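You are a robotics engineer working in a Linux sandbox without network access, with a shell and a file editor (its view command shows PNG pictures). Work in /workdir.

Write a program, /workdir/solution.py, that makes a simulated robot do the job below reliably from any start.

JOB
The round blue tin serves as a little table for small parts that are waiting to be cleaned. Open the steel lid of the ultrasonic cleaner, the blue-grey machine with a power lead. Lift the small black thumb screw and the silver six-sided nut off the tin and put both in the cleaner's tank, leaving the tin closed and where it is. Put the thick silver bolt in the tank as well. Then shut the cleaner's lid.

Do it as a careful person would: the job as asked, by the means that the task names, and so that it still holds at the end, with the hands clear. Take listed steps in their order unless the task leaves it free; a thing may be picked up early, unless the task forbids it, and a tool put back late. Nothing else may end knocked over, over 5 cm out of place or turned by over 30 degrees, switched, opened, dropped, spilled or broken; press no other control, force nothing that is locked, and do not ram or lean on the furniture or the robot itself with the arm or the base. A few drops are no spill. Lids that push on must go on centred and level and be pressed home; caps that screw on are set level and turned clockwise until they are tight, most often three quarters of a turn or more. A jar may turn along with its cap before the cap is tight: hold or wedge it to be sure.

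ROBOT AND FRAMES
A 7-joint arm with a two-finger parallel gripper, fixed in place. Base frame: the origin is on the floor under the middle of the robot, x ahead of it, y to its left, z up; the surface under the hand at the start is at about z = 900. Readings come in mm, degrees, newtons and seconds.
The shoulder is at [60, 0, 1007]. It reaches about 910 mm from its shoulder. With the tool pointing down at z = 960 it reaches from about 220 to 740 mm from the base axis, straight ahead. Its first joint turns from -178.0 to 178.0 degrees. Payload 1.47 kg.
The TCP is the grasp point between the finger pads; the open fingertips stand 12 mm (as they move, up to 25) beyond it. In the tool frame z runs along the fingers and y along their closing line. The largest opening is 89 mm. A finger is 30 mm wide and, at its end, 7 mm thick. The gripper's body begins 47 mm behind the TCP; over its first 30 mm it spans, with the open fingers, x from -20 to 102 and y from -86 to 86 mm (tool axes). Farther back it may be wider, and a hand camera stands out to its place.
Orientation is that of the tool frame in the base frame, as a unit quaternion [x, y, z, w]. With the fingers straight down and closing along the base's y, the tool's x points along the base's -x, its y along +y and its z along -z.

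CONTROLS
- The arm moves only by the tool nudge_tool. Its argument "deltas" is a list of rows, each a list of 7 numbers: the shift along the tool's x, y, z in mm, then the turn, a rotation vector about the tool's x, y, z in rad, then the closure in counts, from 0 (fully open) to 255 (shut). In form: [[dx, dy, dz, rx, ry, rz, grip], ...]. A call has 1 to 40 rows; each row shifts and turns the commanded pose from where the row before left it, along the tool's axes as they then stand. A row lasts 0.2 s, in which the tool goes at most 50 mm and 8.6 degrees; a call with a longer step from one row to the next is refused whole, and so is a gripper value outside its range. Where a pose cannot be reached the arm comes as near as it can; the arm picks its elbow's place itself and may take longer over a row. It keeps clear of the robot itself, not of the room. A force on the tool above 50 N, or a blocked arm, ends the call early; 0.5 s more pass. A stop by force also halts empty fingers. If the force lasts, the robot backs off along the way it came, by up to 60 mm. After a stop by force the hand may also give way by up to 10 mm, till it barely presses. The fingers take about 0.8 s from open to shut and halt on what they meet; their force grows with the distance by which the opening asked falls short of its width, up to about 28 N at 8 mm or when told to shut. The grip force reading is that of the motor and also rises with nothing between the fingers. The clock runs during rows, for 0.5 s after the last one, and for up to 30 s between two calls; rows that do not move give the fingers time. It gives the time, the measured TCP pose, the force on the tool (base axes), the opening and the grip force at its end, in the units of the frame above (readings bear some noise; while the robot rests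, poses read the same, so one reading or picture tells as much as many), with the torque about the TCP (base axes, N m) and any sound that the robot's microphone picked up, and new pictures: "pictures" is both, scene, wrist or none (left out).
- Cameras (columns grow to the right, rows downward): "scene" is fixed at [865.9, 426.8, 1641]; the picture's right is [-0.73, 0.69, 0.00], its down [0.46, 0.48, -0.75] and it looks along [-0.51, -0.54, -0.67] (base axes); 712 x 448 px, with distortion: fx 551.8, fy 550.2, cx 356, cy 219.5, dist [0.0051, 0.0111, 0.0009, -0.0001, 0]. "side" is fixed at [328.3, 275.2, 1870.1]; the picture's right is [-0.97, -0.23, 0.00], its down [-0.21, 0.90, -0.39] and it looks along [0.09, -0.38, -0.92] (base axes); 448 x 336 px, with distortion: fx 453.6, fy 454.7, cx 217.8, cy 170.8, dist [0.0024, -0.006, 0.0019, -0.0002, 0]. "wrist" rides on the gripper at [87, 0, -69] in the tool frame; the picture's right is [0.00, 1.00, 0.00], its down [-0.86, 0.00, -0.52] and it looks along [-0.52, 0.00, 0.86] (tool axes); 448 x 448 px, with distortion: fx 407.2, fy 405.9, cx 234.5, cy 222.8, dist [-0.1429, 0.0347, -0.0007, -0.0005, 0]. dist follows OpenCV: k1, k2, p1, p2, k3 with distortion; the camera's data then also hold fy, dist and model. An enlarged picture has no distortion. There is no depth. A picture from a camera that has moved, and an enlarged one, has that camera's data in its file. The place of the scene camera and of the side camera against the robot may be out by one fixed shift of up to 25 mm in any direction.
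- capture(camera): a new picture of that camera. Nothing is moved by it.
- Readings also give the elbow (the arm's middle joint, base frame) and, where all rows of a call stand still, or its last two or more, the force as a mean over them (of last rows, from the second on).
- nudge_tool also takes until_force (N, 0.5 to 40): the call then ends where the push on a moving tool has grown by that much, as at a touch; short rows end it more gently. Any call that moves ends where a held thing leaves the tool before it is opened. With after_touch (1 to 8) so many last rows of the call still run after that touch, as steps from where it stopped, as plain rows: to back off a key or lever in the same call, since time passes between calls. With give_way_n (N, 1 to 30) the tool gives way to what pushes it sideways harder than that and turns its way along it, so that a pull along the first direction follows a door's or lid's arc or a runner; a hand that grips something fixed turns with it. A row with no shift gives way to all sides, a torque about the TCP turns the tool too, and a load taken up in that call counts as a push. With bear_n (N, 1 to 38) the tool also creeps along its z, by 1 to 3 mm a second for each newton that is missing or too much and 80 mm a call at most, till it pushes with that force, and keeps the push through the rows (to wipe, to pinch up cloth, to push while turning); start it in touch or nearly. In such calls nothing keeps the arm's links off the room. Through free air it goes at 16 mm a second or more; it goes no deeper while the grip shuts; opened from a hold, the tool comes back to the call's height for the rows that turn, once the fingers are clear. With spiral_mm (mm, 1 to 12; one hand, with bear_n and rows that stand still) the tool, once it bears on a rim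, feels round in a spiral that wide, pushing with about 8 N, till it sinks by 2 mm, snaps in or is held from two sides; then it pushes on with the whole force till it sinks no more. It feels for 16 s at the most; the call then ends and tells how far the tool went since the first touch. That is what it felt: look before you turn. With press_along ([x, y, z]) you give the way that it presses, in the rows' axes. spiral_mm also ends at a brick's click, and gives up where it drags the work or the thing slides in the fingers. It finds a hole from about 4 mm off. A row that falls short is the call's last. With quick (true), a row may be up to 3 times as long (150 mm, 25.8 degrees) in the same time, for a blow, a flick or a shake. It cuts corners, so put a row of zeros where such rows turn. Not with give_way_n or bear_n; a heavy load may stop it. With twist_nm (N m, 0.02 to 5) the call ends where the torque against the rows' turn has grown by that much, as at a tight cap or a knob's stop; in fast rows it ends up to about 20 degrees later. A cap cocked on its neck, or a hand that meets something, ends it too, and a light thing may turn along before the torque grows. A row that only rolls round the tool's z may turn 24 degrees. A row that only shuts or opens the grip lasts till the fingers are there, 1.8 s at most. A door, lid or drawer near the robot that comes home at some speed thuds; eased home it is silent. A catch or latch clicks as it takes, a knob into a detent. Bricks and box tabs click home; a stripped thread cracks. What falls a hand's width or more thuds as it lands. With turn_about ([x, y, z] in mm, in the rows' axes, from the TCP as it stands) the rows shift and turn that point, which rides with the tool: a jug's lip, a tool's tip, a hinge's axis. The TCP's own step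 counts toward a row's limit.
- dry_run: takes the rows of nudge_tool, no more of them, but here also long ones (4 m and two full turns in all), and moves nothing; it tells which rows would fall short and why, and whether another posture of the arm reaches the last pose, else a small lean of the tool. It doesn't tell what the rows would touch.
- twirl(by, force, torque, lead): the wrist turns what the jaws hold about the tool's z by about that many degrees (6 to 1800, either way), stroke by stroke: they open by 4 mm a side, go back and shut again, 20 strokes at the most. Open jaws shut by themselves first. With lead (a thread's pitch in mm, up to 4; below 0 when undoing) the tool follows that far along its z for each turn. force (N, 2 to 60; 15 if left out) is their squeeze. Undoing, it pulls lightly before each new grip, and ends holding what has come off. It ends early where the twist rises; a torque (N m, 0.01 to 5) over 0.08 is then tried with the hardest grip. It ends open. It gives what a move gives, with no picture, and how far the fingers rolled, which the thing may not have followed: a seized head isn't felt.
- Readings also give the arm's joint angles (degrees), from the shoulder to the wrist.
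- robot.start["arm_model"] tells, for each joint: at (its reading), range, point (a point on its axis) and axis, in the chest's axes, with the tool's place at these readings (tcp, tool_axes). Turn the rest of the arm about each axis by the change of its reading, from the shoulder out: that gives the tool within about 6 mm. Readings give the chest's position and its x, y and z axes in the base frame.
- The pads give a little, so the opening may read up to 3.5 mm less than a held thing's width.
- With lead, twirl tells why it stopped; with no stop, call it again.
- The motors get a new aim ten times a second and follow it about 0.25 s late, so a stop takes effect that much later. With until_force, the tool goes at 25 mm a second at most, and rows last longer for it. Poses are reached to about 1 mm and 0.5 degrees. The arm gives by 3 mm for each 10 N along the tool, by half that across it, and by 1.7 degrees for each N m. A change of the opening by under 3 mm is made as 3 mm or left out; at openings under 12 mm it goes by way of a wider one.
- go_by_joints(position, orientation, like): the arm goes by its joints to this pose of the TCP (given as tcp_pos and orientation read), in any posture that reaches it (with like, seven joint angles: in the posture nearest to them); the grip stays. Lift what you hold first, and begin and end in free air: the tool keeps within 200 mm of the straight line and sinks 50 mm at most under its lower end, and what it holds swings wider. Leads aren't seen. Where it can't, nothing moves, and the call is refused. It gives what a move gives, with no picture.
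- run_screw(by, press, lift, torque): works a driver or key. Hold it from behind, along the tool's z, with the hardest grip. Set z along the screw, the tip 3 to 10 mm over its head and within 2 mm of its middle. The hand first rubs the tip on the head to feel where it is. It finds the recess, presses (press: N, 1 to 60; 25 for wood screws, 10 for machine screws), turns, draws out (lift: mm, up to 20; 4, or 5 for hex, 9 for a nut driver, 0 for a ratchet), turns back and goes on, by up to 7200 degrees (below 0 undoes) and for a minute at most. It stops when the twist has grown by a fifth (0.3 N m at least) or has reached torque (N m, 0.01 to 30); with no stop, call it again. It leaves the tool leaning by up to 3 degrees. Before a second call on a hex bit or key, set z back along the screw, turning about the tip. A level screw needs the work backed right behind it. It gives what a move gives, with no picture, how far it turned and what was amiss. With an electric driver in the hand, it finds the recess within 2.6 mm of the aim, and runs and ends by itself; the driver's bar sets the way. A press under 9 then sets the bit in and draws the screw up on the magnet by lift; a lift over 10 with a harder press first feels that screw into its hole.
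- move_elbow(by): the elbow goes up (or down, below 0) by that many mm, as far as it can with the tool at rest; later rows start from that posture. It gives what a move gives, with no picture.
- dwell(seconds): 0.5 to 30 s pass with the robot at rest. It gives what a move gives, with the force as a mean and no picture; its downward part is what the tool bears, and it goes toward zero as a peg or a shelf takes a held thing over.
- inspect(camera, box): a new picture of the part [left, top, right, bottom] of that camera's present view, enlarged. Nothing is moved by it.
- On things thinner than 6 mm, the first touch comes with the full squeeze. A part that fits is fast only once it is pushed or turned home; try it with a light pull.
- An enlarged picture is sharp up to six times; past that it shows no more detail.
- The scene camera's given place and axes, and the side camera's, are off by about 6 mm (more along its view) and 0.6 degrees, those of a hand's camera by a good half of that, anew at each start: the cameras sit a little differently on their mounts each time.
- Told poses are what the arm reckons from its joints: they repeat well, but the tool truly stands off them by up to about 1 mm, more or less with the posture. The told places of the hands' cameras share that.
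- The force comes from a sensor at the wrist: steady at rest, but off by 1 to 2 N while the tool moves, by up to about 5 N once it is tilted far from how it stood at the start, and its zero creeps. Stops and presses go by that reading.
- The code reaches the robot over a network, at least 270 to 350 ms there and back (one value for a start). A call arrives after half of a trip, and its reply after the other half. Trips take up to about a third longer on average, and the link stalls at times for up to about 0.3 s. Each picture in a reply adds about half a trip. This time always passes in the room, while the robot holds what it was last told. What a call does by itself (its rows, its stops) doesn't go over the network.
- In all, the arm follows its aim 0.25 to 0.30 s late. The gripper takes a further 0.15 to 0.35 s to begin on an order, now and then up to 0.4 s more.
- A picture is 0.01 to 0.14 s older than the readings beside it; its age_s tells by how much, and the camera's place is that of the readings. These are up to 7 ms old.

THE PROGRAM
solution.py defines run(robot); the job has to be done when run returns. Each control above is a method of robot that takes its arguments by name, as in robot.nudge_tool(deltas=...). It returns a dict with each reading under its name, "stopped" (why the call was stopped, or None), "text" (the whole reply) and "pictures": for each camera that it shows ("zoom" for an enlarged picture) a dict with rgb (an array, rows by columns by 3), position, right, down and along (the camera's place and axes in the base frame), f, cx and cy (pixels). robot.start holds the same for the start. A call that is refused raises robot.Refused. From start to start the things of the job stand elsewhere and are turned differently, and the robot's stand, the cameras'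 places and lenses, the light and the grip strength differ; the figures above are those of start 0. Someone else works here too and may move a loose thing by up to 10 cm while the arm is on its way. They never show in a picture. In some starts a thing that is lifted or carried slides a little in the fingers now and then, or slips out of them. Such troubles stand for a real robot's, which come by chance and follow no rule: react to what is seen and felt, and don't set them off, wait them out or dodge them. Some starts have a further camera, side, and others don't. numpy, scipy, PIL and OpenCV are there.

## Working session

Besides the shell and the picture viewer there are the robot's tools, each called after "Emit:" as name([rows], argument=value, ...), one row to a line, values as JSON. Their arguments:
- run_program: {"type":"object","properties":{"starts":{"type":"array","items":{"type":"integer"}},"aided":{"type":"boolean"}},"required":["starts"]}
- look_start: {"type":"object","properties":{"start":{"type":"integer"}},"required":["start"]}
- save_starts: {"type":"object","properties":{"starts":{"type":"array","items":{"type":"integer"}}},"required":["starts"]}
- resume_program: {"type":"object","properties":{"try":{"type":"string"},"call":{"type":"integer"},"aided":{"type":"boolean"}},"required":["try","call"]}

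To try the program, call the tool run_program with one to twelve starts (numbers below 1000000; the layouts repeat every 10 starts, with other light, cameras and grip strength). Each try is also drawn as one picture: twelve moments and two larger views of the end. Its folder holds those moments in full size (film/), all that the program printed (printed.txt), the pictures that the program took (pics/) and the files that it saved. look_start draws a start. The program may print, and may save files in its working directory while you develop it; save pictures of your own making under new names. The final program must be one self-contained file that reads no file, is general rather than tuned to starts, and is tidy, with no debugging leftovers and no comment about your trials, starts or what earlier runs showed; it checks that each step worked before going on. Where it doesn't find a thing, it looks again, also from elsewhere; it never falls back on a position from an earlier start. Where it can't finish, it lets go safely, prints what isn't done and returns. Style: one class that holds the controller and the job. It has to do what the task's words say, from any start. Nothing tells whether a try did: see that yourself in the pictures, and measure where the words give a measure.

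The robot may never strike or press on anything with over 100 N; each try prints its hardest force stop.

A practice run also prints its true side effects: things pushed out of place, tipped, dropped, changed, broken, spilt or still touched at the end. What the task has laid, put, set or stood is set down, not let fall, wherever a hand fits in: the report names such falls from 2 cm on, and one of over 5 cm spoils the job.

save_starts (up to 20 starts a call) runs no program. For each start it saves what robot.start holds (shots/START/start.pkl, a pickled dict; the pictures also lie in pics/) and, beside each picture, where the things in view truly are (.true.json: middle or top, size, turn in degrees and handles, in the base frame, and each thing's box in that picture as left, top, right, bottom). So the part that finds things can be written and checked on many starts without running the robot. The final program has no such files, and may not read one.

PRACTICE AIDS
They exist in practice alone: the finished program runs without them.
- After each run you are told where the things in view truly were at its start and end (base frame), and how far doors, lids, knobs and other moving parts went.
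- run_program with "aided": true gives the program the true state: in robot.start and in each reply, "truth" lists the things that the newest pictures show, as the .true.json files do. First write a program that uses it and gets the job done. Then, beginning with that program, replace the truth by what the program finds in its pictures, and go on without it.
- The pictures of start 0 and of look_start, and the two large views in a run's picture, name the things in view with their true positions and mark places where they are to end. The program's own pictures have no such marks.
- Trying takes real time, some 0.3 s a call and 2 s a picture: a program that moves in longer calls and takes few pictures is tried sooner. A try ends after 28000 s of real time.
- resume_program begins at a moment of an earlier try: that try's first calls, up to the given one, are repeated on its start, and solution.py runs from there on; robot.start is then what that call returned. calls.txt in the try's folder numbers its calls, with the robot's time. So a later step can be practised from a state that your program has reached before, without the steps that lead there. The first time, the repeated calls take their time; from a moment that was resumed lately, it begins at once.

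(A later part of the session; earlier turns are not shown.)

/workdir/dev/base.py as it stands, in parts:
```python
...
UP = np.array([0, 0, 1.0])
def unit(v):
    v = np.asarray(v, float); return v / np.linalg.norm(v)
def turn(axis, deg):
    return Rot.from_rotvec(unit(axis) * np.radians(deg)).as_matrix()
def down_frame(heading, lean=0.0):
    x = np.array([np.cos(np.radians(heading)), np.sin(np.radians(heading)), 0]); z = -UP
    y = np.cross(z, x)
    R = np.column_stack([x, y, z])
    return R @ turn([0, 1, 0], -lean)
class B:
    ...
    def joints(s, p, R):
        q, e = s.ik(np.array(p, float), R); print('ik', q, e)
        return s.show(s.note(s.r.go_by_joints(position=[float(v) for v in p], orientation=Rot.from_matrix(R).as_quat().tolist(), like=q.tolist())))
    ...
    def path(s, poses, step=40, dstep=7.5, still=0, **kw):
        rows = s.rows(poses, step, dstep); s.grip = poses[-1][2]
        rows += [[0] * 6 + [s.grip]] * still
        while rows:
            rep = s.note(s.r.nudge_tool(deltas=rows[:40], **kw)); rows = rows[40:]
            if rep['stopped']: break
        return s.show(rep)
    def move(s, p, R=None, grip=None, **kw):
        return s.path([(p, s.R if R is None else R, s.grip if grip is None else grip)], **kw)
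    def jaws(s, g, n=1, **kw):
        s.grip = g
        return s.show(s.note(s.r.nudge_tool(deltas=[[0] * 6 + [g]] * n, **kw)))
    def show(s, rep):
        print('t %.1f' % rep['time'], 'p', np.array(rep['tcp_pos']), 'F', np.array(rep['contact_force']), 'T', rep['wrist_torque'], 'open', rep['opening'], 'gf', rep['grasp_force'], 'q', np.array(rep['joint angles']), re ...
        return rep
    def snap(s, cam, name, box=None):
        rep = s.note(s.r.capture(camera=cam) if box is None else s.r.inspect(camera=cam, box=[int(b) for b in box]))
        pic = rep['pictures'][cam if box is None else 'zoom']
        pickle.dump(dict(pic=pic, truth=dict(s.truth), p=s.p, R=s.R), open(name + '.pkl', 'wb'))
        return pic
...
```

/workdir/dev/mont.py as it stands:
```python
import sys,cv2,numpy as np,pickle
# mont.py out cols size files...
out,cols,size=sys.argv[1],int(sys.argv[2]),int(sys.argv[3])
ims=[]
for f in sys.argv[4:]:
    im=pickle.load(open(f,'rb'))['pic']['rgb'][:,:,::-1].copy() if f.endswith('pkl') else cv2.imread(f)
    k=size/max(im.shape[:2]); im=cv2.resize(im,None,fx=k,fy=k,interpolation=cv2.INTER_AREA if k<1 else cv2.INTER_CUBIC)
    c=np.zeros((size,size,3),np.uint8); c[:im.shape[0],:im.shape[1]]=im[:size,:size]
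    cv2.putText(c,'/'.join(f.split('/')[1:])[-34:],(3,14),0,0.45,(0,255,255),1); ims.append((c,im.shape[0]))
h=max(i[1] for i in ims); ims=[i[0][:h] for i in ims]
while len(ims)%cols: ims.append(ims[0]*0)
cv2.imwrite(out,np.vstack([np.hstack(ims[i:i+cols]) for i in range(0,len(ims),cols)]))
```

View /workdir/m.png

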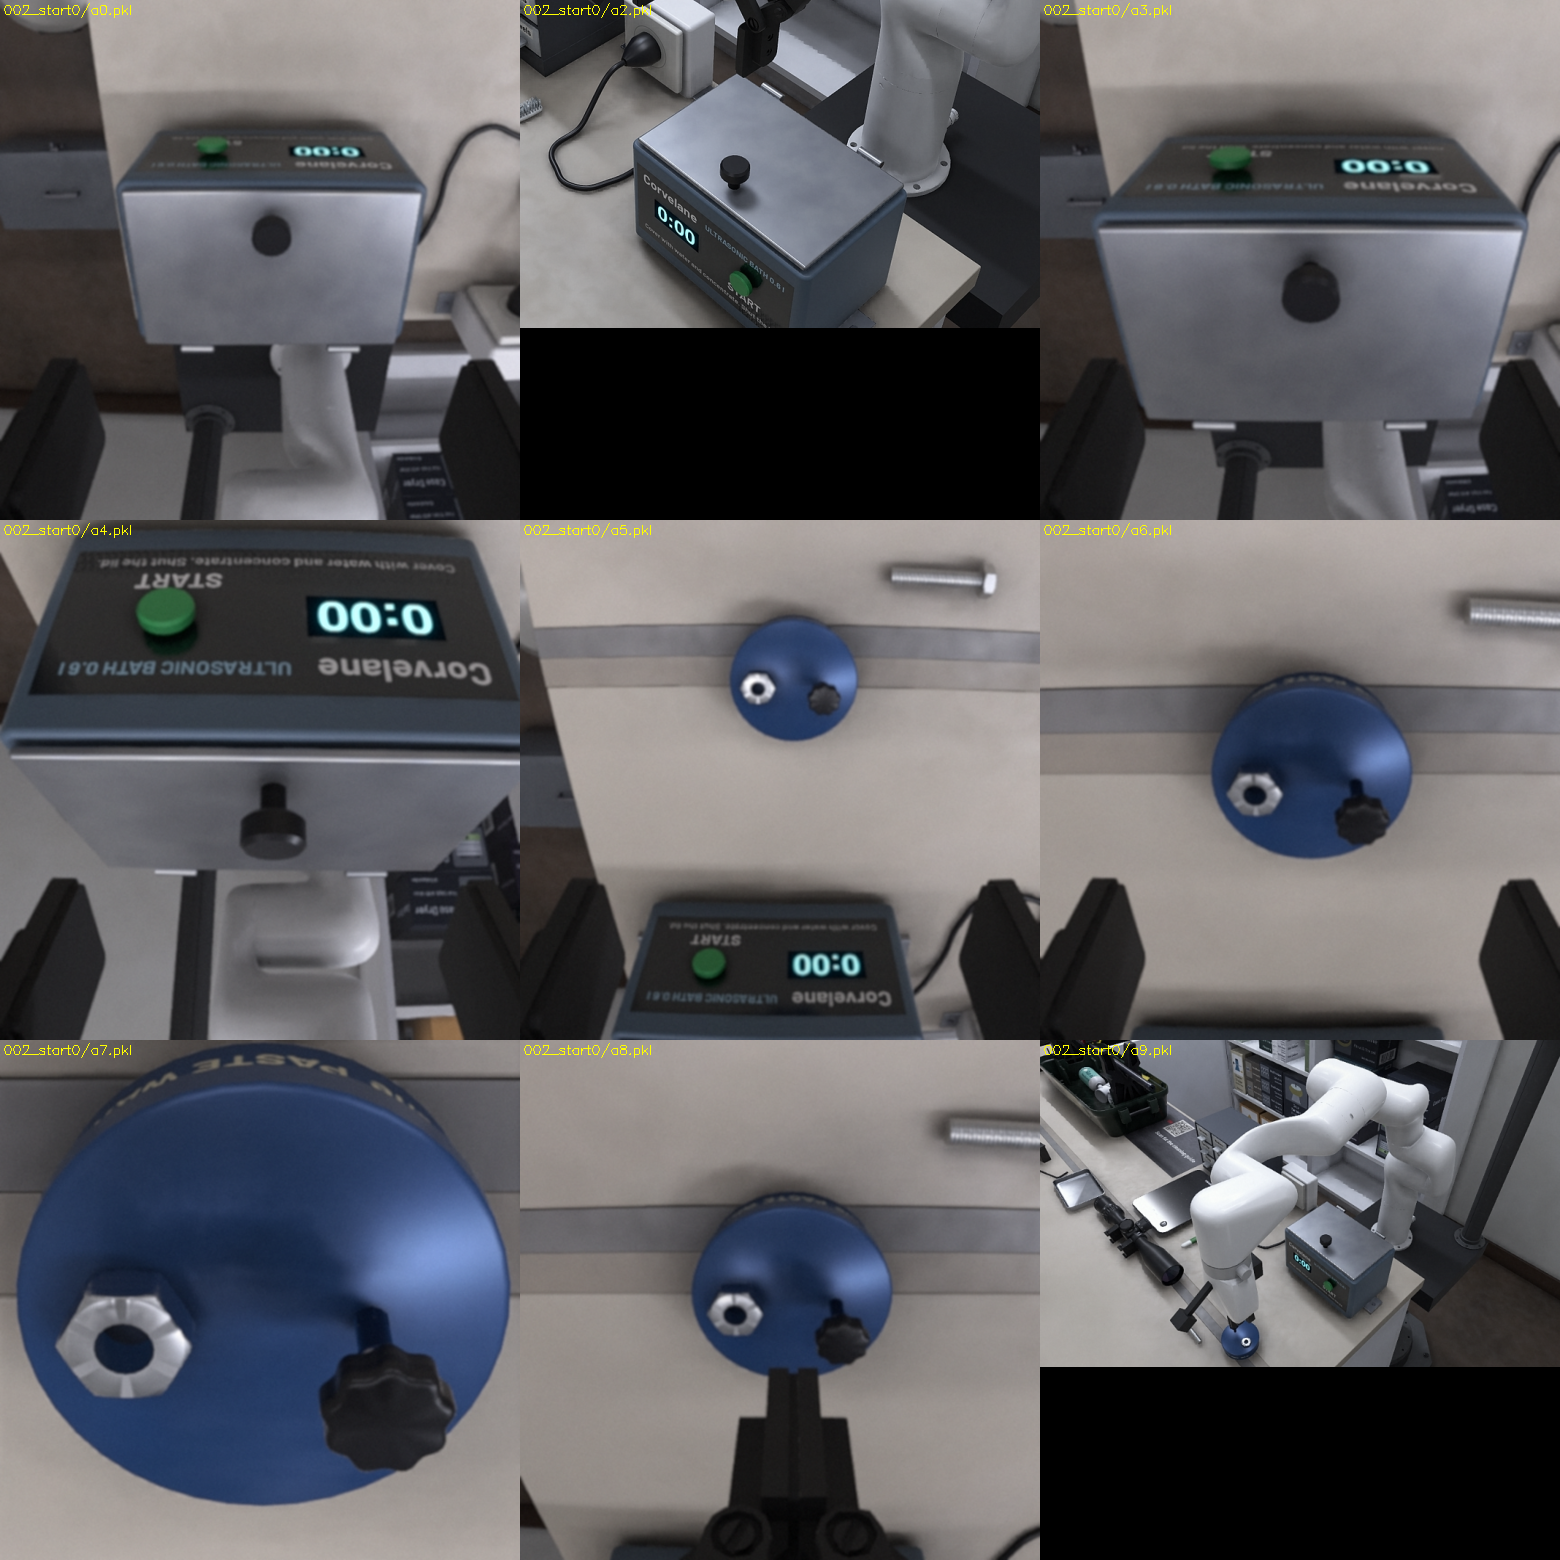

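```bash
cd /workdir; cat > dev/geo.py <<'E'
import pickle,numpy as np,cv2
np.set_printoptions(precision=1, suppress=True, linewidth=160)
def K(pic): return np.array([[pic['f'],0,pic['cx']],[0,pic.get('fy',pic['f']),pic['cy']],[0,0,1]])
def D(pic): return np.array(pic.get('dist',np.zeros(5)),float)
def proj(pic,P):
    d=np.atleast_2d(P)-pic['position']
    c=np.stack([d@pic['right'],d@pic['down'],d@pic['along']],1)
    return cv2.projectPoints(c,np.zeros(3),np.zeros(3),K(pic),D(pic))[0].reshape(-1,2)
def ray(pic,uv):
    n=cv2.undistortPoints(np.array(uv,float).reshape(-1,1,2),K(pic),D(pic)).reshape(-1,2)
    return n[:,:1]*pic['right']+n[:,1:]*pic['down']+pic['along']
def onz(pic,uv,z):
    r=ray(pic,uv); return pic['position']+r*((z-pic['position'][2])/r[:,2:3])
def tri(obs):
    A=np.zeros((3,3));b=np.zeros(3)
    for pic,uv in obs:
        r=ray(pic,uv)[0]; r/=np.linalg.norm(r); M=np.eye(3)-np.outer(r,r); A+=M; b+=M@pic['position']
    return np.linalg.solve(A,b)
def L(f): return pickle.load(open(f,'rb'))['pic']
E
cat > t.py <<'E'
import sys; sys.path.insert(0,'dev')
from geo import *
a0,a3,a4=[L(f'runs/002_start0/a{i}.pkl') for i in (0,3,4)]
k=448/520
def u(x,y): return [(x%520+.5)*k-.5,(y%520+.5)*k-.5]
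print('FL',tri([(a0,u(122,193)),(a3,u(1098,230)),(a4,u(11,758))]))
print('FR',tri([(a0,u(421,193)),(a3,u(1519,230))]))
print('BL',tri([(a0,u(145,343)),(a3,u(1147,418)),(a4,u(112,866))]))
print('BR',tri([(a0,u(398,343)),(a3,u(1476,420)),(a4,u(434,870))]))
print('knob',tri([(a0,u(272,238)),(a3,u(1311,298)),(a4,u(273,843))]))
print('stemfoot',onz(a4,u(273,789),1032))
ims=[]
for pic in (a0,a3,a4):
    im=cv2.resize(pic['rgb'][:,:,::-1],None,fx=4,fy=4,interpolation=cv2.INTER_CUBIC)
    im=np.clip((im/255.)**.6*255,0,255).astype(np.uint8)
    t=np.linspace(0,2*np.pi,40)
    for r,z in ((5,1032),(12,1046),(12,1058)):
        P=np.c_[442+r*np.cos(t),65+r*np.sin(t),t*0+z]
        for p in (proj(pic,P)+.5)*4: cv2.circle(im,(int(p[0]),int(p[1])),1,(0,255,0),-1)
    c=((proj(pic,[442,65,1046])[0]+.5)*4).astype(int)
    ims.append(im[c[1]-220:c[1]+220,c[0]-220:c[0]+220])
cv2.imwrite('m.png',np.hstack(ims))
E
python3 t.py
```

```text
FL [ 452.5  157.3 1034.2]
FR [ 447.2  -29.8 1024.2]
BL [ 330.2  159.5 1033.2]
BR [ 330.6  -28.1 1035.2]
knob [ 432.8   65.5 1056.9]
stemfoot [[ 425.7   65.6 1032. ]]
```

View /workdir/m.png

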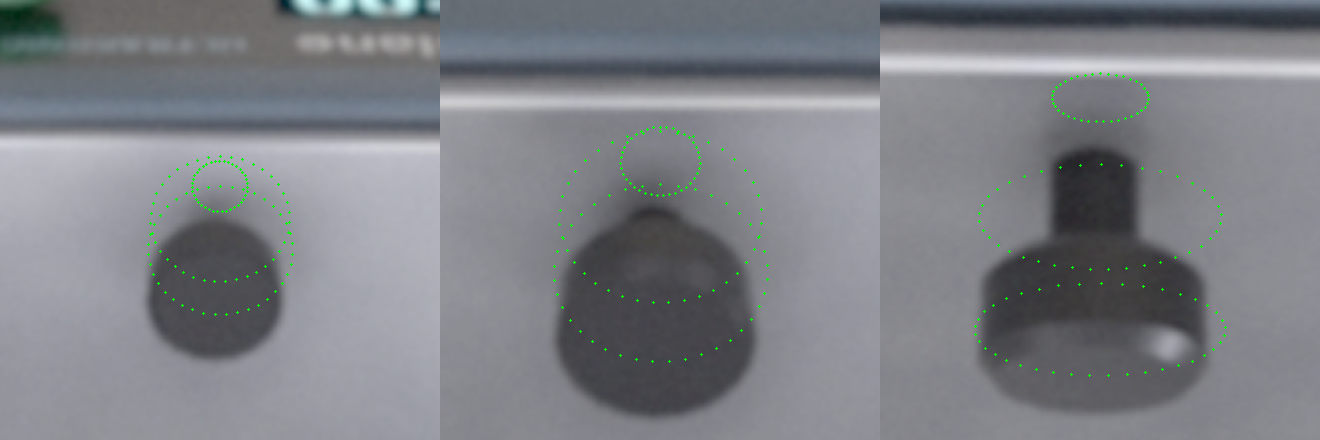

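```bash
cd /workdir; sed -i "s/rep\['stopped'\], rep.get('sound', ''))/(rep['stopped'] or '')[:50], rep.get('sound', ''))/" dev/base.py; cat > dev/e2.py <<'E'
def run(robot):
    b = B(robot)
    lid = b.truth['cleaner lid']; piv = np.array(lid['pivot']); out = unit(np.array(lid['centre']) - piv)
    ax = np.cross(out, UP)
    hd = np.degrees(np.arctan2(out[1], out[0]))
    b.joints(piv + out * 150 + [0, 0, 200], down_frame(hd))
    def pose(a, back=0):
        R = down_frame(hd, 10 - 0.5 * a)
        k = piv + turn(ax, a) @ (out * 104 + UP * 21)
        return k - R[:, 2] * (17 + back), R
    b.move(*pose(0, 50), grip=120)
    b.move(*pose(0), step=10, until_force=5)
    b.jaws(255)
    b.snap('wrist', 'b0')
    for a0 in range(0, 100, 20):
        b.path([(*pose(a), 255) for a in np.arange(a0 + 4, min(a0 + 21, 99), 4)])
        b.snap('wrist', 'c%d' % a0); print(b.truth['cleaner lid']['now'])
    sc = b.snap('scene', 'b1'); u = b.proj(sc, piv + [30, 0, 50])[0]
    box = [u[0] - 120, u[1] - 100, u[0] + 120, u[1] + 100]
    b.snap('scene', 'b2', box)
    b.jaws(120)
    b.move(*pose(96, 60))
    b.move(piv + out * 65 + UP * 220, down_frame(hd), 0)
    b.snap('wrist', 'b3'); print(b.truth['cleaner lid']['now'])
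    b.snap('scene', 'b4', box)
    b.move(piv + out * 80 + UP * 100, down_frame(hd), 0)
    b.snap('wrist', 'b5')
    b.move(piv + out * 65 + UP * 50, down_frame(hd), 200)
    b.snap('wrist', 'b6')
    b.move(piv + out * 65 - UP * 90, step=5, until_force=4)
    b.snap('wrist', 'b7'); b.snap('scene', 'b8', box); print(b.truth['cleaner lid']['now'])
    b.move(piv + out * 65 + UP * 150)
E
cat dev/base.py dev/e2.py > solution.py
```

```text
(no output)
```

Emit:
run_program(starts=[0], aided=true)

```text
start 0: the program ran to its end; ended at 43 s after 30 calls; force stops 0; side effects: none; picture: runs/003_start0/film.png
truly, at the start (base frame, mm): cleaner lid middle [396.0, 65.0, 1030.0], turned to -0.0 degrees (shut 0.0, open 100.0); small thumb screw middle [650.0, 34.0, 936.0], turned 90.0 degrees; nut middle [650.0, 70.0, 927.0], turned 90.0 degrees; bolt middle [709.0, -32.0, 909.0], turned 89.0 degrees; paste wax tin middle [650.0, 50.0, 910.0], turned 90.0 degrees; cleaner start key middle [467.0, 107.0, 972.0], slid to -0.0 (shut 0.0, open 3.0); cleaner plug middle [313.0, -180.0, 952.0], turned 90.0 degrees; cleaner lead middle [404.0, -127.0, 914.0]; nuts drawer middle [325.0, -305.0, 1027.0], slid to 0.0 (shut 0.0, open 85.0); shims drawer middle [325.0, -305.0, 982.0], slid to 0.0 (shut 0.0, open 85.0); wax tin lid middle [650.0, 50.0, 919.0], turned 90.0 degrees; nylon cleaning brush middle [510.0, -240.0, 908.0], turned 174.0 degrees; swivels drawer middle [325.0, -305.0, 937.0], slid to 0.0 (shut 0.0, open 85.0); washers drawer middle [325.0, -380.0, 1027.0], slid to 0.0 (shut 0.0, open 85.0)
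truly, at the end (base frame, mm): cleaner lid middle [321.0, 65.0, 1098.0], turned to 96.0 degrees (shut 0.0, open 100.0); small thumb screw middle [650.0, 34.0, 936.0], turned 90.0 degrees; cleaner tank middle [395.0, 65.0, 992.0], turned 90.0 degrees; nut middle [650.0, 70.0, 927.0], turned 90.0 degrees; bolt middle [709.0, -32.0, 909.0], turned 89.0 degrees; paste wax tin middle [650.0, 50.0, 910.0], turned 90.0 degrees; cleaner start key middle [467.0, 107.0, 972.0], slid to -0.0 (shut 0.0, open 3.0); cleaner lead middle [404.0, -127.0, 914.0]; cleaner plug middle [313.0, -180.0, 952.0], turned 90.0 degrees; wax tin lid middle [650.0, 50.0, 919.0], turned 90.0 degrees; nuts drawer middle [325.0, -305.0, 1027.0], slid to 0.0 (shut 0.0, open 85.0); shims drawer middle [325.0, -305.0, 982.0], slid to 0.0 (shut 0.0, open 85.0); nylon cleaning brush middle [510.0, -240.0, 908.0], turned 174.0 degrees; swivels drawer middle [325.0, -305.0, 937.0], slid to 0.0 (shut 0.0, open 85.0)
truly, parts that move: cleaner lid turns from 0 (shut) to 100 (open) degrees: -0 at the start, -0 to 96 on the way, 96 at the end; cleaner start key slides from 0 (shut) to 3 (open) mm: -0 at the start, -0 to -0 on the way, -0 at the end; nuts drawer slides from 0 (shut) to 85 (open) mm: 0 at the start, 0 to 0 on the way, 0 at the end; shims drawer slides from 0 (shut) to 85 (open) mm: 0 at the start, 0 to 0 on the way, 0 at the end; swivels drawer slides from 0 (shut) to 85 (open) mm: 0 at the start, 0 to 0 on the way, 0 at the end; washers drawer slides from 0 (shut) to 85 (open) mm: 0 at the start, 0 to 0 on the way, 0 at the end; studs drawer slides from 0 (shut) to 85 (open) mm: 0 at the start, 0 to 0 on the way, 0 at the end
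ik [  8.8  -1.9  -0.   74.8   0.  107.2   8.9] 1.2416869395172106e-07
t 3.5 p [ 477.9   65.1 1230.1] F [ 0.1  0.1 -0.3] T [-0.02, 0.01, -0.01] open 88.7 gf 0.0 q [  1.4  -1.9   7.1  74.7   0.3 107.2   8.5]  
t 5.4 p [ 443.3   65.1 1116.7] F [-0.1  0.   0. ] T [-0.01, 0.0, 0.0] open 46.7 gf 0.2 q [ 1.3 -8.   6.6 99.5  2.3 98.3  8.2]  
t 8.2 p [ 435.    64.6 1068.1] F [-0.2 -0.1  0.1] T [0.01, -0.03, 0.0] open 46.7 gf 0.1 q [  1.4 -10.7   6.6 110.2   2.6  90.4   7.4]  
t 10.4 p [ 435.    64.7 1068.2] F [-0.2  0.4  0.4] T [-0.11, 0.0, 0.11] open 24.1 gf 27.8 q [  1.4 -10.8   6.6 110.2   2.6  90.4   7.4]  
t 12.7 p [ 419.4   64.8 1102.7] F [ 4.5 -1.4  0.3] T [-0.04, -0.16, -0.05] open 24.1 gf 27.8 q [  1.8 -21.9   6.7 116.2   2.4  85.3   8.1]  
19.6
t 15.3 p [ 391.8   64.8 1131.7] F [ 4.1 -2.1  2.5] T [0.0, -0.2, 0.0] open 24.1 gf 27.8 q [  2.4 -34.6   6.8 123.4   2.4  80.8   7.9]  
40.0
t 17.6 p [ 356.6   64.9 1149.5] F [ 3.8 -1.7  5.9] T [-0.05, -0.29, 0.0] open 24.1 gf 27.6 q [  3.2 -48.5   7.2 131.8   2.5  76.7   8.9]  
59.6
t 19.9 p [ 315.6   65.  1153.5] F [ 0.6 -2.7  9.7] T [-0.01, -0.2, 0.05] open 24.1 gf 27.6 q [  4.6 -65.    8.3 141.8   2.4  73.1  10. ]  
80.1
t 22.1 p [ 284.2   65.2 1146.9] F [-2.4 -3.7 10.8] T [-0.04, -0.28, -0.05] open 24.1 gf 27.6 q [  6.2 -79.1   9.6 149.9   2.7  71.6  11.4]  
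96.0
t 25.6 p [ 284.2   65.2 1146.9] F [-0.4  0.1  0.4] T [0.0, -0.01, 0.01] open 47.3 gf 0.0 q [  6.2 -79.1   9.5 149.9   2.7  71.7  11.3]  
t 26.9 p [ 250.7   65.5 1183.5] F [-0.4 -0.1  0.3] T [0.02, -0.02, 0.02] open 47.3 gf 0.0 q [  6.4 -79.6   9.2 141.9   2.5  80.8  11.5]  
t 29.4 p [ 392.6   66.1 1250.1] F [ 0.1 -0.1  0. ] T [0.02, 0.01, -0.01] open 88.7 gf 0.0 q [  2.3 -15.7   6.6  84.7   1.7 111.2   8.9]  
96.0
t 32.8 p [ 409.6   65.3 1130.4] F [ 0.  -0.1  0. ] T [0.01, 0.0, 0.0] open 88.7 gf 0.1 q [  2.3 -22.7   6.2 112.2   2.4  90.1   8.1]  
t 35.0 p [ 392.6   64.6 1079.9] F [0. 0. 0.] T [0.0, 0.0, -0.01] open 19.7 gf 0.1 q [  2.7 -27.1   6.3 123.9   3.   83.3   8.1]  
t 40.5 p [392.5  64.6 986.1] F [-0.4  0.4  0.7] T [-0.06, 0.01, 0.01] open 19.7 gf 0.0 q [  3.  -26.4   6.9 138.8   3.4  67.8   8. ] stopped in row 21: the force on the tool changed b 
96.0
t 43.2 p [ 392.    64.9 1179.7] F [-0.1 -0.3 -0.1] T [0.03, 0.0, 0.0] open 19.7 gf 0.0 q [  2.6 -22.7   6.  103.8   2.4  99.    8.5]
```

```bash
cd /workdir; R=$(ls -d runs/* | tail -1); cat $R/printed.txt; python3 dev/mont.py m.png 3 520 $R/{b0,c80,b2,b3,b4,b5,b6,b7,b8}.pkl
```

```text
ik [  8.8  -1.9  -0.   74.8   0.  107.2   8.9] 1.2416869395172106e-07
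t 3.5 p [ 477.9   65.1 1230.1] F [ 0.1  0.1 -0.3] T [-0.02, 0.01, -0.01] open 88.7 gf 0.0 q [  1.4  -1.9   7.1  74.7   0.3 107.2   8.5]  
t 5.4 p [ 443.3   65.1 1116.7] F [-0.1  0.   0. ] T [-0.01, 0.0, 0.0] open 46.7 gf 0.2 q [ 1.3 -8.   6.6 99.5  2.3 98.3  8.2]  
t 8.2 p [ 435.    64.6 1068.1] F [-0.2 -0.1  0.1] T [0.01, -0.03, 0.0] open 46.7 gf 0.1 q [  1.4 -10.7   6.6 110.2   2.6  90.4   7.4]  
t 10.4 p [ 435.    64.7 1068.2] F [-0.2  0.4  0.4] T [-0.11, 0.0, 0.11] open 24.1 gf 27.8 q [  1.4 -10.8   6.6 110.2   2.6  90.4   7.4]  
t 12.7 p [ 419.4   64.8 1102.7] F [ 4.5 -1.4  0.3] T [-0.04, -0.16, -0.05] open 24.1 gf 27.8 q [  1.8 -21.9   6.7 116.2   2.4  85.3   8.1]  
19.6
t 15.3 p [ 391.8   64.8 1131.7] F [ 4.1 -2.1  2.5] T [0.0, -0.2, 0.0] open 24.1 gf 27.8 q [  2.4 -34.6   6.8 123.4   2.4  80.8   7.9]  
40.0
t 17.6 p [ 356.6   64.9 1149.5] F [ 3.8 -1.7  5.9] T [-0.05, -0.29, 0.0] open 24.1 gf 27.6 q [  3.2 -48.5   7.2 131.8   2.5  76.7   8.9]  
59.6
t 19.9 p [ 315.6   65.  1153.5] F [ 0.6 -2.7  9.7] T [-0.01, -0.2, 0.05] open 24.1 gf 27.6 q [  4.6 -65.    8.3 141.8   2.4  73.1  10. ]  
80.1
t 22.1 p [ 284.2   65.2 1146.9] F [-2.4 -3.7 10.8] T [-0.04, -0.28, -0.05] open 24.1 gf 27.6 q [  6.2 -79.1   9.6 149.9   2.7  71.6  11.4]  
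96.0
t 25.6 p [ 284.2   65.2 1146.9] F [-0.4  0.1  0.4] T [0.0, -0.01, 0.01] open 47.3 gf 0.0 q [  6.2 -79.1   9.5 149.9   2.7  71.7  11.3]  
t 26.9 p [ 250.7   65.5 1183.5] F [-0.4 -0.1  0.3] T [0.02, -0.02, 0.02] open 47.3 gf 0.0 q [  6.4 -79.6   9.2 141.9   2.5  80.8  11.5]  
t 29.4 p [ 392.6   66.1 1250.1] F [ 0.1 -0.1  0. ] T [0.02, 0.01, -0.01] open 88.7 gf 0.0 q [  2.3 -15.7   6.6  84.7   1.7 111.2   8.9]  
96.0
t 32.8 p [ 409.6   65.3 1130.4] F [ 0.  -0.1  0. ] T [0.01, 0.0, 0.0] open 88.7 gf 0.1 q [  2.3 -22.7   6.2 112.2   2.4  90.1   8.1]  
t 35.0 p [ 392.6   64.6 1079.9] F [0. 0. 0.] T [0.0, 0.0, -0.01] open 19.7 gf 0.1 q [  2.7 -27.1   6.3 123.9   3.   83.3   8.1]  
t 40.5 p [392.5  64.6 986.1] F [-0.4  0.4  0.7] T [-0.06, 0.01, 0.01] open 19.7 gf 0.0 q [  3.  -26.4   6.9 138.8   3.4  67.8   8. ] stopped in row 21: the force on the tool changed b 
96.0
t 43.2 p [ 392.    64.9 1179.7] F [-0.1 -0.3 -0.1] T [0.03, 0.0, 0.0] open 19.7 gf 0.0 q [  2.6 -22.7   6.  103.8   2.4  99.    8.5]  
```

View /workdir/m.png

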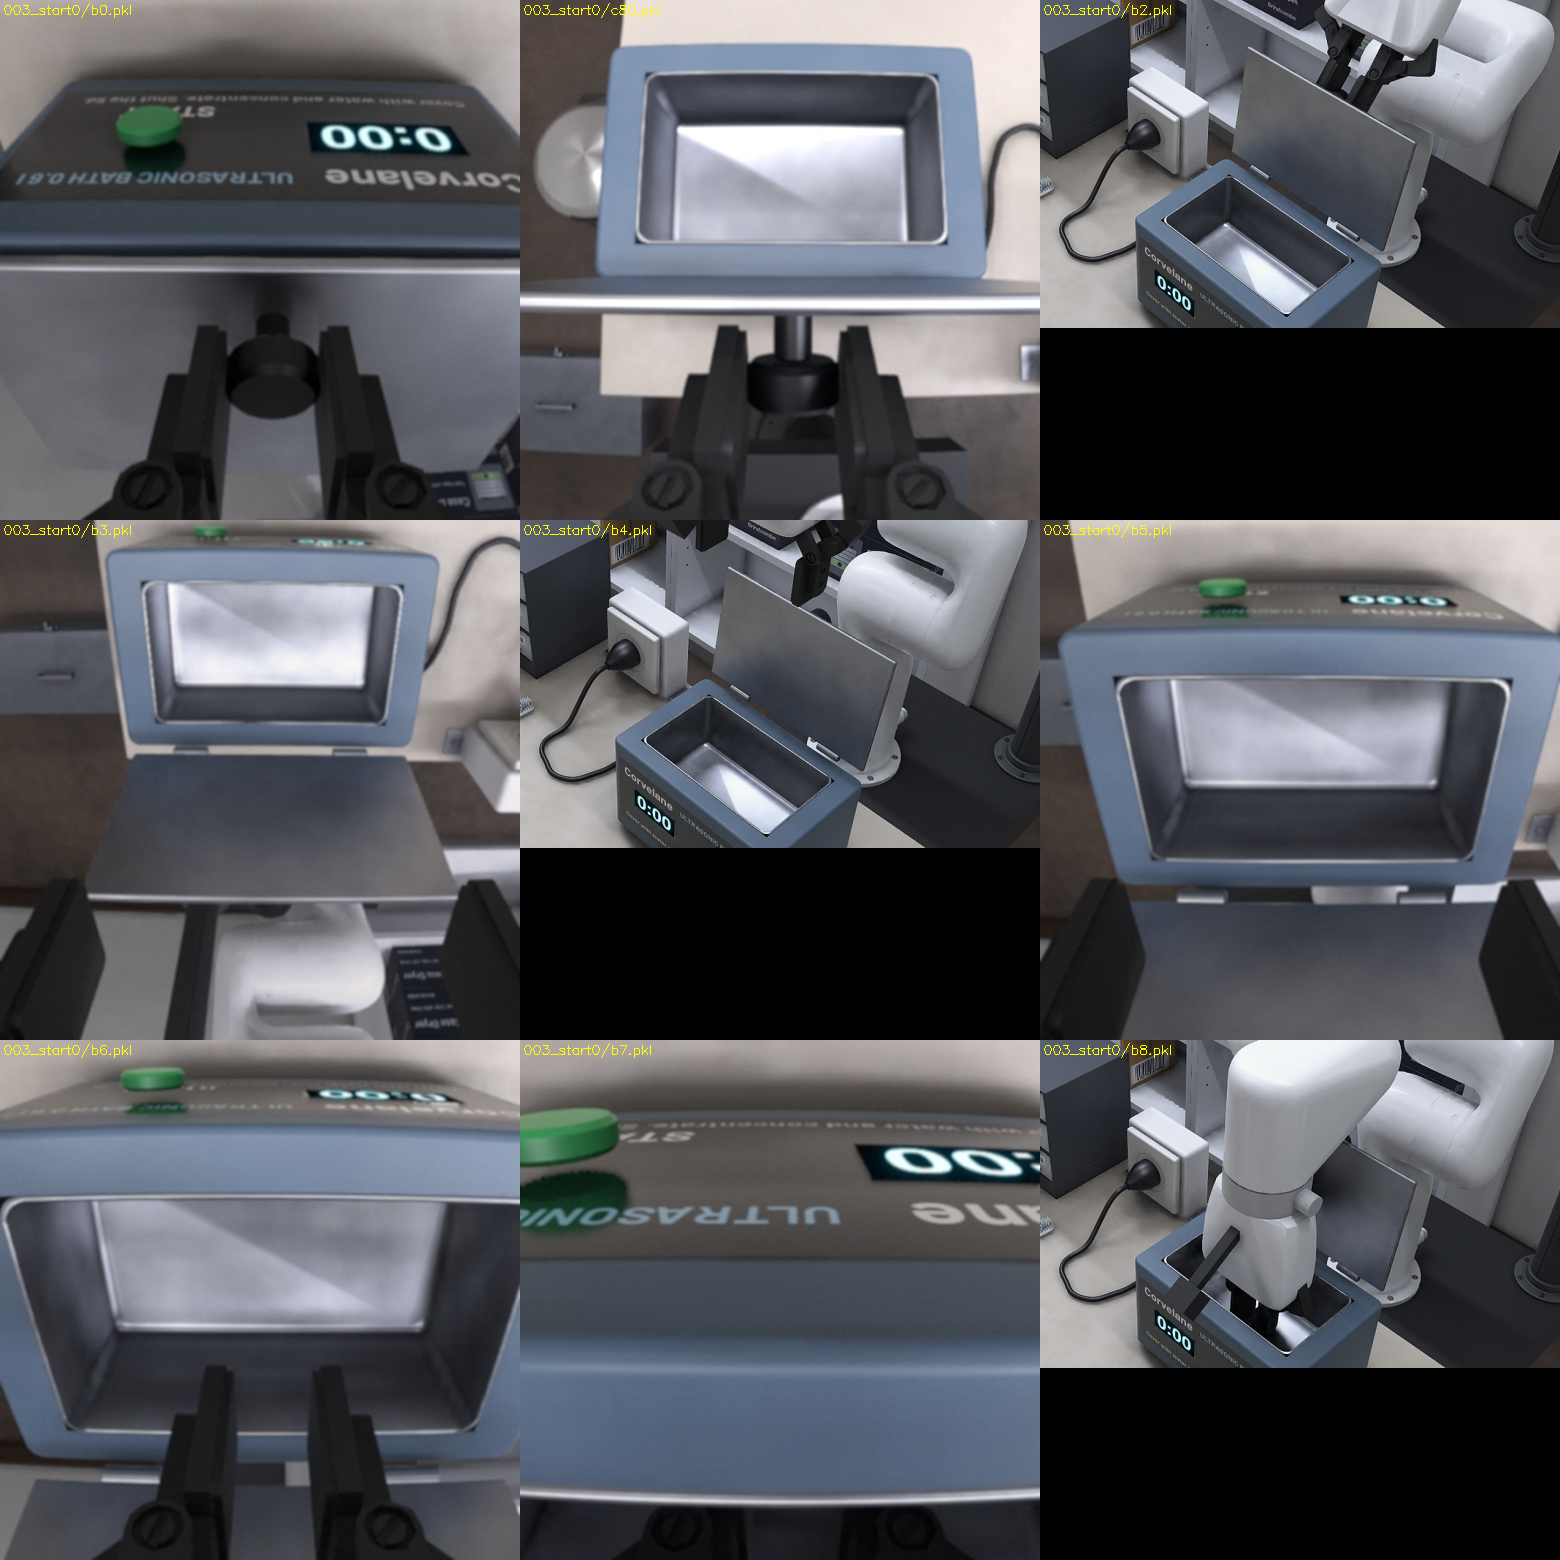

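```bash
cd /workdir; cat > t.py <<'E'
import sys; sys.path.insert(0,'dev')
from geo import *
from base import *
for s in range(20):
    d=pickle.load(open(f'shots/{s}/start.pkl','rb'))
    R=Rot.from_quat(d['orientation']).as_matrix(); w=d['pictures']['wrist']
    print(s,R.T@(w['position']-d['tcp_pos']),np.round(R.T@w['along'],3).tolist(),np.round(R.T@w['right'],3).tolist(),w['f'],w['cx'],w['cy'],w['dist'][:2].tolist(),w['rgb'].shape,d['pictures']['scene']['rgb'].shape,d['pictures']['scene']['f'])
b3,b5,b6,c8=[L(f'runs/003_start0/{n}.pkl') for n in ('b3','b5','b6','c80')]
k=448/520
def u(x,y): return [(x%520+.5)*k-.5,(y%520+.5)*k-.5]
print('rim',onz(b3,[u(141,581),u(404,585),u(390,724),u(155,722)],1025))
print('rim',onz(b5,[u(1114,676),u(1512,679),u(1475,864),u(1149,861)],1025))
print('floor',onz(b3,[u(174,686),u(366,688)],961),onz(b5,[u(1185,787),u(1437,787)],961),onz(c8,[u(677,126),u(903,128)],961))
print('body',onz(b3,[u(106,548),u(439,556),u(413,746),u(127,744)],1025))
E
python3 t.py
cat > dev/e3.py <<'E'
def run(robot):
    b = B(robot)
    sc = robot.start['pictures']['scene']
    al = np.array(sc['along']); hd = np.degrees(np.arctan2(al[1], al[0]))
    def keep(name, box=None, cam='scene'):
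        pic = b.snap(cam, name, box)
        pickle.dump(dict(pic=pic, p=b.p, R=b.R, q=b.last['joint angles'], model=b.model, opening=b.last['opening']), open(name + '.pkl', 'wb'))
    P = np.array([560, 0, 1000.]) if sc['position'][1] < 0 else np.array([400, 500, 1000.])
    b.joints(P + [0, 0, 250], down_frame(0))
    b.jaws(170)
    for i, h in enumerate((hd - 90, hd - 180)):
        b.move(P + [0, 0, 100], down_frame(h))
        u = b.proj(sc, b.p + [0, 0, 90])[0]
        keep('g%d' % i, [u[0] - 130, u[1] - 110, u[0] + 130, u[1] + 110])
    az = np.degrees(np.arctan2(P[1], P[0] - 60))
    b.move(P + [0, 0, 100], down_frame(az))
    T = np.array([60, 0, 0]) + unit([P[0] - 60, P[1], 0]) * 700 + [0, 0, 1000]
    b.move(T, down_frame(az, -15))
    keep('g2'); keep('g3', None, 'side')
E
cat dev/base.py dev/e3.py > solution.py
```

```text
0 [ 87.    0.5 -70. ] [-0.518, -0.002, 0.856] [0.0, 1.0, 0.003] 407.2 234.5 222.8 [-0.1429, 0.0347] (448, 448, 3) (448, 712, 3) 551.8
1 [ 86.7  -0.2 -69.3] [-0.517, 0.0, 0.856] [-0.001, 1.0, -0.001] 407.2 234.5 222.8 [-0.1429, 0.0347] (448, 448, 3) (448, 712, 3) 459.1
2 [ 86.8  -0.5 -69.4] [-0.517, -0.0, 0.856] [-0.001, 1.0, -0.001] 407.2 234.5 222.8 [-0.1429, 0.0347] (448, 448, 3) (448, 712, 3) 605.9
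3 [ 87.2  -0.5 -69.4] [-0.517, 0.001, 0.856] [0.001, 1.0, -0.001] 407.2 234.5 222.8 [-0.1429, 0.0347] (448, 448, 3) (448, 712, 3) 605.9
4 [ 86.6   0.4 -69.3] [-0.517, 0.0, 0.856] [0.0, 1.0, -0.0] 407.2 234.5 222.8 [-0.1429, 0.0347] (448, 448, 3) (448, 712, 3) 605.9
5 [ 87.4   0.  -69.3] [-0.517, -0.003, 0.856] [-0.002, 1.0, 0.003] 407.2 234.5 222.8 [-0.1429, 0.0347] (448, 448, 3) (448, 712, 3) 605.9
6 [ 86.1  -0.2 -69.8] [-0.517, -0.0, 0.856] [0.001, 1.0, 0.001] 407.2 234.5 222.8 [-0.1429, 0.0347] (448, 448, 3) (448, 712, 3) 605.3
7 [ 87.3  -0.  -69.3] [-0.517, -0.002, 0.856] [0.001, 1.0, 0.002] 407.2 234.5 222.8 [-0.1429, 0.0347] (448, 448, 3) (448, 712, 3) 467.2
8 [ 86.8   0.1 -69.5] [-0.516, 0.001, 0.857] [0.0, 1.0, -0.001] 407.2 234.5 222.8 [-0.1429, 0.0347] (448, 448, 3) (448, 712, 3) 445.6
9 [ 86.8  -0.  -69.6] [-0.516, -0.001, 0.856] [-0.002, 1.0, 0.0] 407.2 234.5 222.8 [-0.1429, 0.0347] (448, 448, 3) (448, 712, 3) 504.4
10 [ 86.8   0.8 -69.6] [-0.517, -0.0, 0.856] [0.0, 1.0, 0.001] 407.2 234.5 222.8 [-0.1429, 0.0347] (448, 448, 3) (448, 712, 3) 605.9
11 [ 86.2   0.  -69.6] [-0.518, 0.001, 0.856] [0.001, 1.0, 0.0] 407.2 234.5 222.8 [-0.1429, 0.0347] (448, 448, 3) (448, 712, 3) 505.3
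12 [ 86.8   0.1 -69.8] [-0.517, 0.0, 0.856] [0.001, 1.0, 0.0] 407.2 234.5 222.8 [-0.1429, 0.0347] (448, 448, 3) (448, 712, 3) 513.5
13 [ 86.9   0.3 -69.7] [-0.517, 0.0, 0.856] [-0.001, 1.0, -0.001] 407.2 234.5 222.8 [-0.1429, 0.0347] (448, 448, 3) (448, 712, 3) 516.5
14 [ 86.7  -0.  -69.7] [-0.516, 0.0, 0.857] [-0.002, 1.0, -0.001] 407.2 234.5 222.8 [-0.1429, 0.0347] (448, 448, 3) (448, 712, 3) 558.5
15 [ 86.2  -0.1 -69.7] [-0.517, -0.001, 0.856] [-0.0, 1.0, 0.001] 407.2 234.5 222.8 [-0.1429, 0.0347] (448, 448, 3) (448, 712, 3) 523.9
16 [ 87.1  -0.  -69.5] [-0.519, 0.001, 0.855] [0.002, 1.0, -0.001] 407.2 234.5 222.8 [-0.1429, 0.0347] (448, 448, 3) (448, 712, 3) 514.5
17 [ 87.2  -0.3 -69.6] [-0.518, 0.0, 0.856] [0.001, 1.0, -0.0] 407.2 234.5 222.8 [-0.1429, 0.0347] (448, 448, 3) (448, 712, 3) 456.7
18 [ 86.6  -0.4 -69.4] [-0.517, -0.001, 0.856] [-0.002, 1.0, 0.0] 407.2 234.5 222.8 [-0.1429, 0.0347] (448, 448, 3) (448, 712, 3) 487.1
19 [ 86.3  -0.8 -69.6] [-0.515, -0.0, 0.857] [0.0, 1.0, 0.0] 407.2 234.5 222.8 [-0.1429, 0.0347] (448, 448, 3) (448, 712, 3) 530.6
rim [[ 438.   143.8 1025. ]
 [ 436.7  -13.7 1025. ]
 [ 344.2  -16.3 1025. ]
 [ 345.1  145.3 1025. ]]
rim [[ 438.   143.6 1025. ]
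 [ 436.5  -13.5 1025. ]
 [ 340.8  -15.3 1025. ]
 [ 343.2  146.5 1025. ]]
floor [[347.5 143.1 961. ]
 [346.4 -10.8 961. ]] [[346.7 142.4 961. ]
 [346.4  -9.6 961. ]] [[433.5 141.2 961. ]
 [431.8  -8.1 961. ]]
body [[ 457.5  162.6 1025. ]
 [ 454.3  -32.8 1025. ]
 [ 327.2  -35.2 1025. ]
 [ 328.1  167.4 1025. ]]
```

Emit:
run_program(starts=[9,5], aided=true)

```text
start 9: the program ran to its end; ended at 20 s after 10 calls; force stops 0; side effects: none; picture: runs/004_start9/film.png
truly, at the start (base frame, mm): cleaner lid middle [396.0, 65.0, 1030.0], turned to -0.0 degrees (shut 0.0, open 100.0); small thumb screw middle [650.0, 35.0, 936.0], turned 90.0 degrees; nut middle [650.0, 70.0, 927.0], turned 90.0 degrees; bolt middle [550.0, -84.0, 909.0], turned 47.0 degrees; paste wax tin middle [650.0, 50.0, 910.0], turned 90.0 degrees; cleaner start key middle [466.0, 107.0, 972.0], slid to -0.0 (shut 0.0, open 3.0)
truly, at the end (base frame, mm): cleaner lid middle [396.0, 65.0, 1030.0], turned to -0.0 degrees (shut 0.0, open 100.0); small thumb screw middle [650.0, 35.0, 936.0], turned 90.0 degrees; nut middle [650.0, 70.0, 927.0], turned 90.0 degrees; bolt middle [550.0, -84.0, 909.0], turned 47.0 degrees; paste wax tin middle [650.0, 50.0, 910.0], turned 90.0 degrees; wax tin lid middle [650.0, 50.0, 919.0], turned 90.0 degrees; cleaner start key middle [466.0, 107.0, 972.0], slid to -0.0 (shut 0.0, open 3.0); rifle scope middle [675.0, -342.0, 929.0], turned 92.0 degrees; nylon cleaning brush middle [510.0, -240.0, 908.0], turned 174.0 degrees; kitchen scale tare button middle [601.0, -335.0, 919.0], slid to -0.0 (shut 0.0, open 2.0); cleaner lead middle [403.0, -127.0, 914.0]
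truly, parts that move: cleaner lid turns from 0 (shut) to 100 (open) degrees: -0 at the start, -0 to -0 on the way, -0 at the end; cleaner start key slides from 0 (shut) to 3 (open) mm: -0 at the start, -0 to -0 on the way, -0 at the end; nuts drawer slides from 0 (shut) to 85 (open) mm: 0 at the start, 0 to 0 on the way, 0 at the end; kitchen scale tare button slides from 0 (shut) to 2 (open) mm: -0 at the start, -0 to -0 on the way, -0 at the end; shims drawer slides from 0 (shut) to 85 (open) mm: 0 at the start, 0 to 0 on the way, 0 at the end; swivels drawer slides from 0 (shut) to 85 (open) mm: 0 at the start, 0 to 0 on the way, 0 at the end
ik [  0.   27.5  -0.   28.9  -0.  123.6   0. ] 5.651703162335136e-07
t 4.0 p [ 560.2    0.1 1250. ] F [-0.1  0.1  0.3] T [-0.02, -0.01, 0.0] open 88.8 gf 0.0 q [  2.8  29.   -8.2  26.3   5.  125.   -1.6]  
t 6.0 p [ 560.1    0.3 1250.1] F [ 0.  -0.1  0.1] T [0.0, 0.0, 0.0] open 29.2 gf 0.0 q [  2.8  29.   -8.2  26.3   5.  125.   -1.6]  
t 7.9 p [ 560.5   -0.5 1100.8] F [-0.3 -0.1  0.7] T [0.02, -0.04, 0.0] open 29.2 gf 0.0 q [  5.6   4.9  -6.   89.2   0.5  85.8 -28.9]  
t 11.9 p [ 559.8    0.2 1099.1] F [-0.2 -0.1  0.1] T [0.01, -0.02, 0.0] open 29.2 gf 0.1 q [ 8.1  4.8 -8.6 89.6  0.7 85.7 61.5]  
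t 15.2 p [ 560.1    0.7 1099.3] F [-0.1 -0.2  0.2] T [0.04, -0.01, 0.0] open 29.2 gf 0.1 q [ 5.9  4.7 -6.2 89.7  0.5 85.5 -0.5]  
t 18.5 p [ 759.6   -1.2 1002.3] F [ 0.  -0.4  0.3] T [0.07, -0.02, 0.0] open 29.2 gf 0.0 q [ 3.4 35.  -5.4 67.2  3.6 62.8 -1.8]

start 5: the program crashed; ended at 0 s after 1 calls; force stops 0; side effects: none; picture: runs/004_start5/film.png
truly, at the start (base frame, mm): cleaner lid middle [305.0, 397.0, 1030.0], turned to -0.0 degrees (shut 0.0, open 100.0); small thumb screw middle [506.0, 555.0, 936.0], turned 135.0 degrees; nut middle [481.0, 580.0, 927.0], turned 135.0 degrees; bolt middle [535.0, 332.0, 909.0], turned -27.0 degrees; paste wax tin middle [495.0, 566.0, 910.0], turned 135.0 degrees; nuts drawer middle [516.0, 85.0, 1027.0], slid to 0.0 (shut 0.0, open 85.0); cleaner plug middle [419.0, 165.0, 952.0], turned 135.0 degrees; shims drawer middle [516.0, 85.0, 982.0], slid to 0.0 (shut 0.0, open 85.0); washers drawer middle [569.0, 32.0, 1027.0], slid to 0.0 (shut 0.0, open 85.0); studs drawer middle [569.0, 32.0, 982.0], slid to 0.0 (shut 0.0, open 85.0); swivels drawer middle [516.0, 85.0, 937.0], slid to 0.0 (shut 0.0, open 85.0); screws drawer middle [622.0, -21.0, 1027.0], slid to 0.0 (shut 0.0, open 85.0); small parts cabinet middle [566.0, 29.0, 979.0], turned 135.0 degrees; jags drawer middle [569.0, 32.0, 937.0], slid to 0.0 (shut 0.0, open 85.0); cleaner lead middle [446.0, 266.0, 914.0]; springs drawer middle [622.0, -21.0, 982.0], slid to 0.0 (shut 0.0, open 85.0)
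truly, at the end (base frame, mm): cleaner lid middle [305.0, 397.0, 1030.0], turned to -0.0 degrees (shut 0.0, open 100.0); small thumb screw middle [506.0, 555.0, 936.0], turned 135.0 degrees; nut middle [481.0, 580.0, 927.0], turned 135.0 degrees; bolt middle [535.0, 332.0, 909.0], turned -27.0 degrees; paste wax tin middle [495.0, 566.0, 910.0], turned 135.0 degrees; nuts drawer middle [516.0, 85.0, 1027.0], slid to 0.0 (shut 0.0, open 85.0); cleaner plug middle [419.0, 165.0, 952.0], turned 135.0 degrees; shims drawer middle [516.0, 85.0, 982.0], slid to 0.0 (shut 0.0, open 85.0); washers drawer middle [569.0, 32.0, 1027.0], slid to 0.0 (shut 0.0, open 85.0); studs drawer middle [569.0, 32.0, 982.0], slid to 0.0 (shut 0.0, open 85.0); swivels drawer middle [516.0, 85.0, 937.0], slid to 0.0 (shut 0.0, open 85.0); screws drawer middle [622.0, -21.0, 1027.0], slid to 0.0 (shut 0.0, open 85.0); small parts cabinet middle [566.0, 29.0, 979.0], turned 135.0 degrees; jags drawer middle [569.0, 32.0, 937.0], slid to 0.0 (shut 0.0, open 85.0); cleaner lead middle [446.0, 266.0, 914.0]; springs drawer middle [622.0, -21.0, 982.0], slid to 0.0 (shut 0.0, open 85.0)
truly, parts that move: cleaner lid turns from 0 (shut) to 100 (open) degrees: -0 at the start, -0 to -0 on the way, -0 at the end; nuts drawer slides from 0 (shut) to 85 (open) mm: 0 at the start, 0 to 0 on the way, 0 at the end; shims drawer slides from 0 (shut) to 85 (open) mm: 0 at the start, 0 to 0 on the way, 0 at the end; washers drawer slides from 0 (shut) to 85 (open) mm: 0 at the start, 0 to 0 on the way, 0 at the end; studs drawer slides from 0 (shut) to 85 (open) mm: 0 at the start, 0 to 0 on the way, 0 at the end; swivels drawer slides from 0 (shut) to 85 (open) mm: 0 at the start, 0 to 0 on the way, 0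 at the end; screws drawer slides from 0 (shut) to 85 (open) mm: 0 at the start, 0 to 0 on the way, 0 at the end; jags drawer slides from 0 (shut) to 85 (open) mm: 0 at the start, 0 to 0 on the way, 0 at the end
ik [ 55.8  36.1  -0.2  22.9   0.2 114.2  55.7] 56.431379482187864
Traceback (most recent call last):
  File "solution.py", line 92, in run
    b.joints(P + [0, 0, 250], down_frame(0))
    ~~~~~~~~^^^^^^^^^^^^^^^^^^^^^^^^^^^^^^^^
  File "solution.py", line 48, in joints
    return s.show(s.note(s.r.go_by_joints(position=[float(v) for v in p], orientation=Rot.from_matrix(R).as_quat().tolist(), like=q.tolist())))
                         ~~~~~~~~~~~~~~~~^^^^^^^^^^^^^^^^^^^^^^^^^^^^^^^^^^^^^^^^^^^^^^^^^^^^^^^^^^^^^^^^^^^^^^^^^^^^^^^^^^^^^^^^^^^^^^^^^^^^
Refused: it found no way there; nothing moved
```

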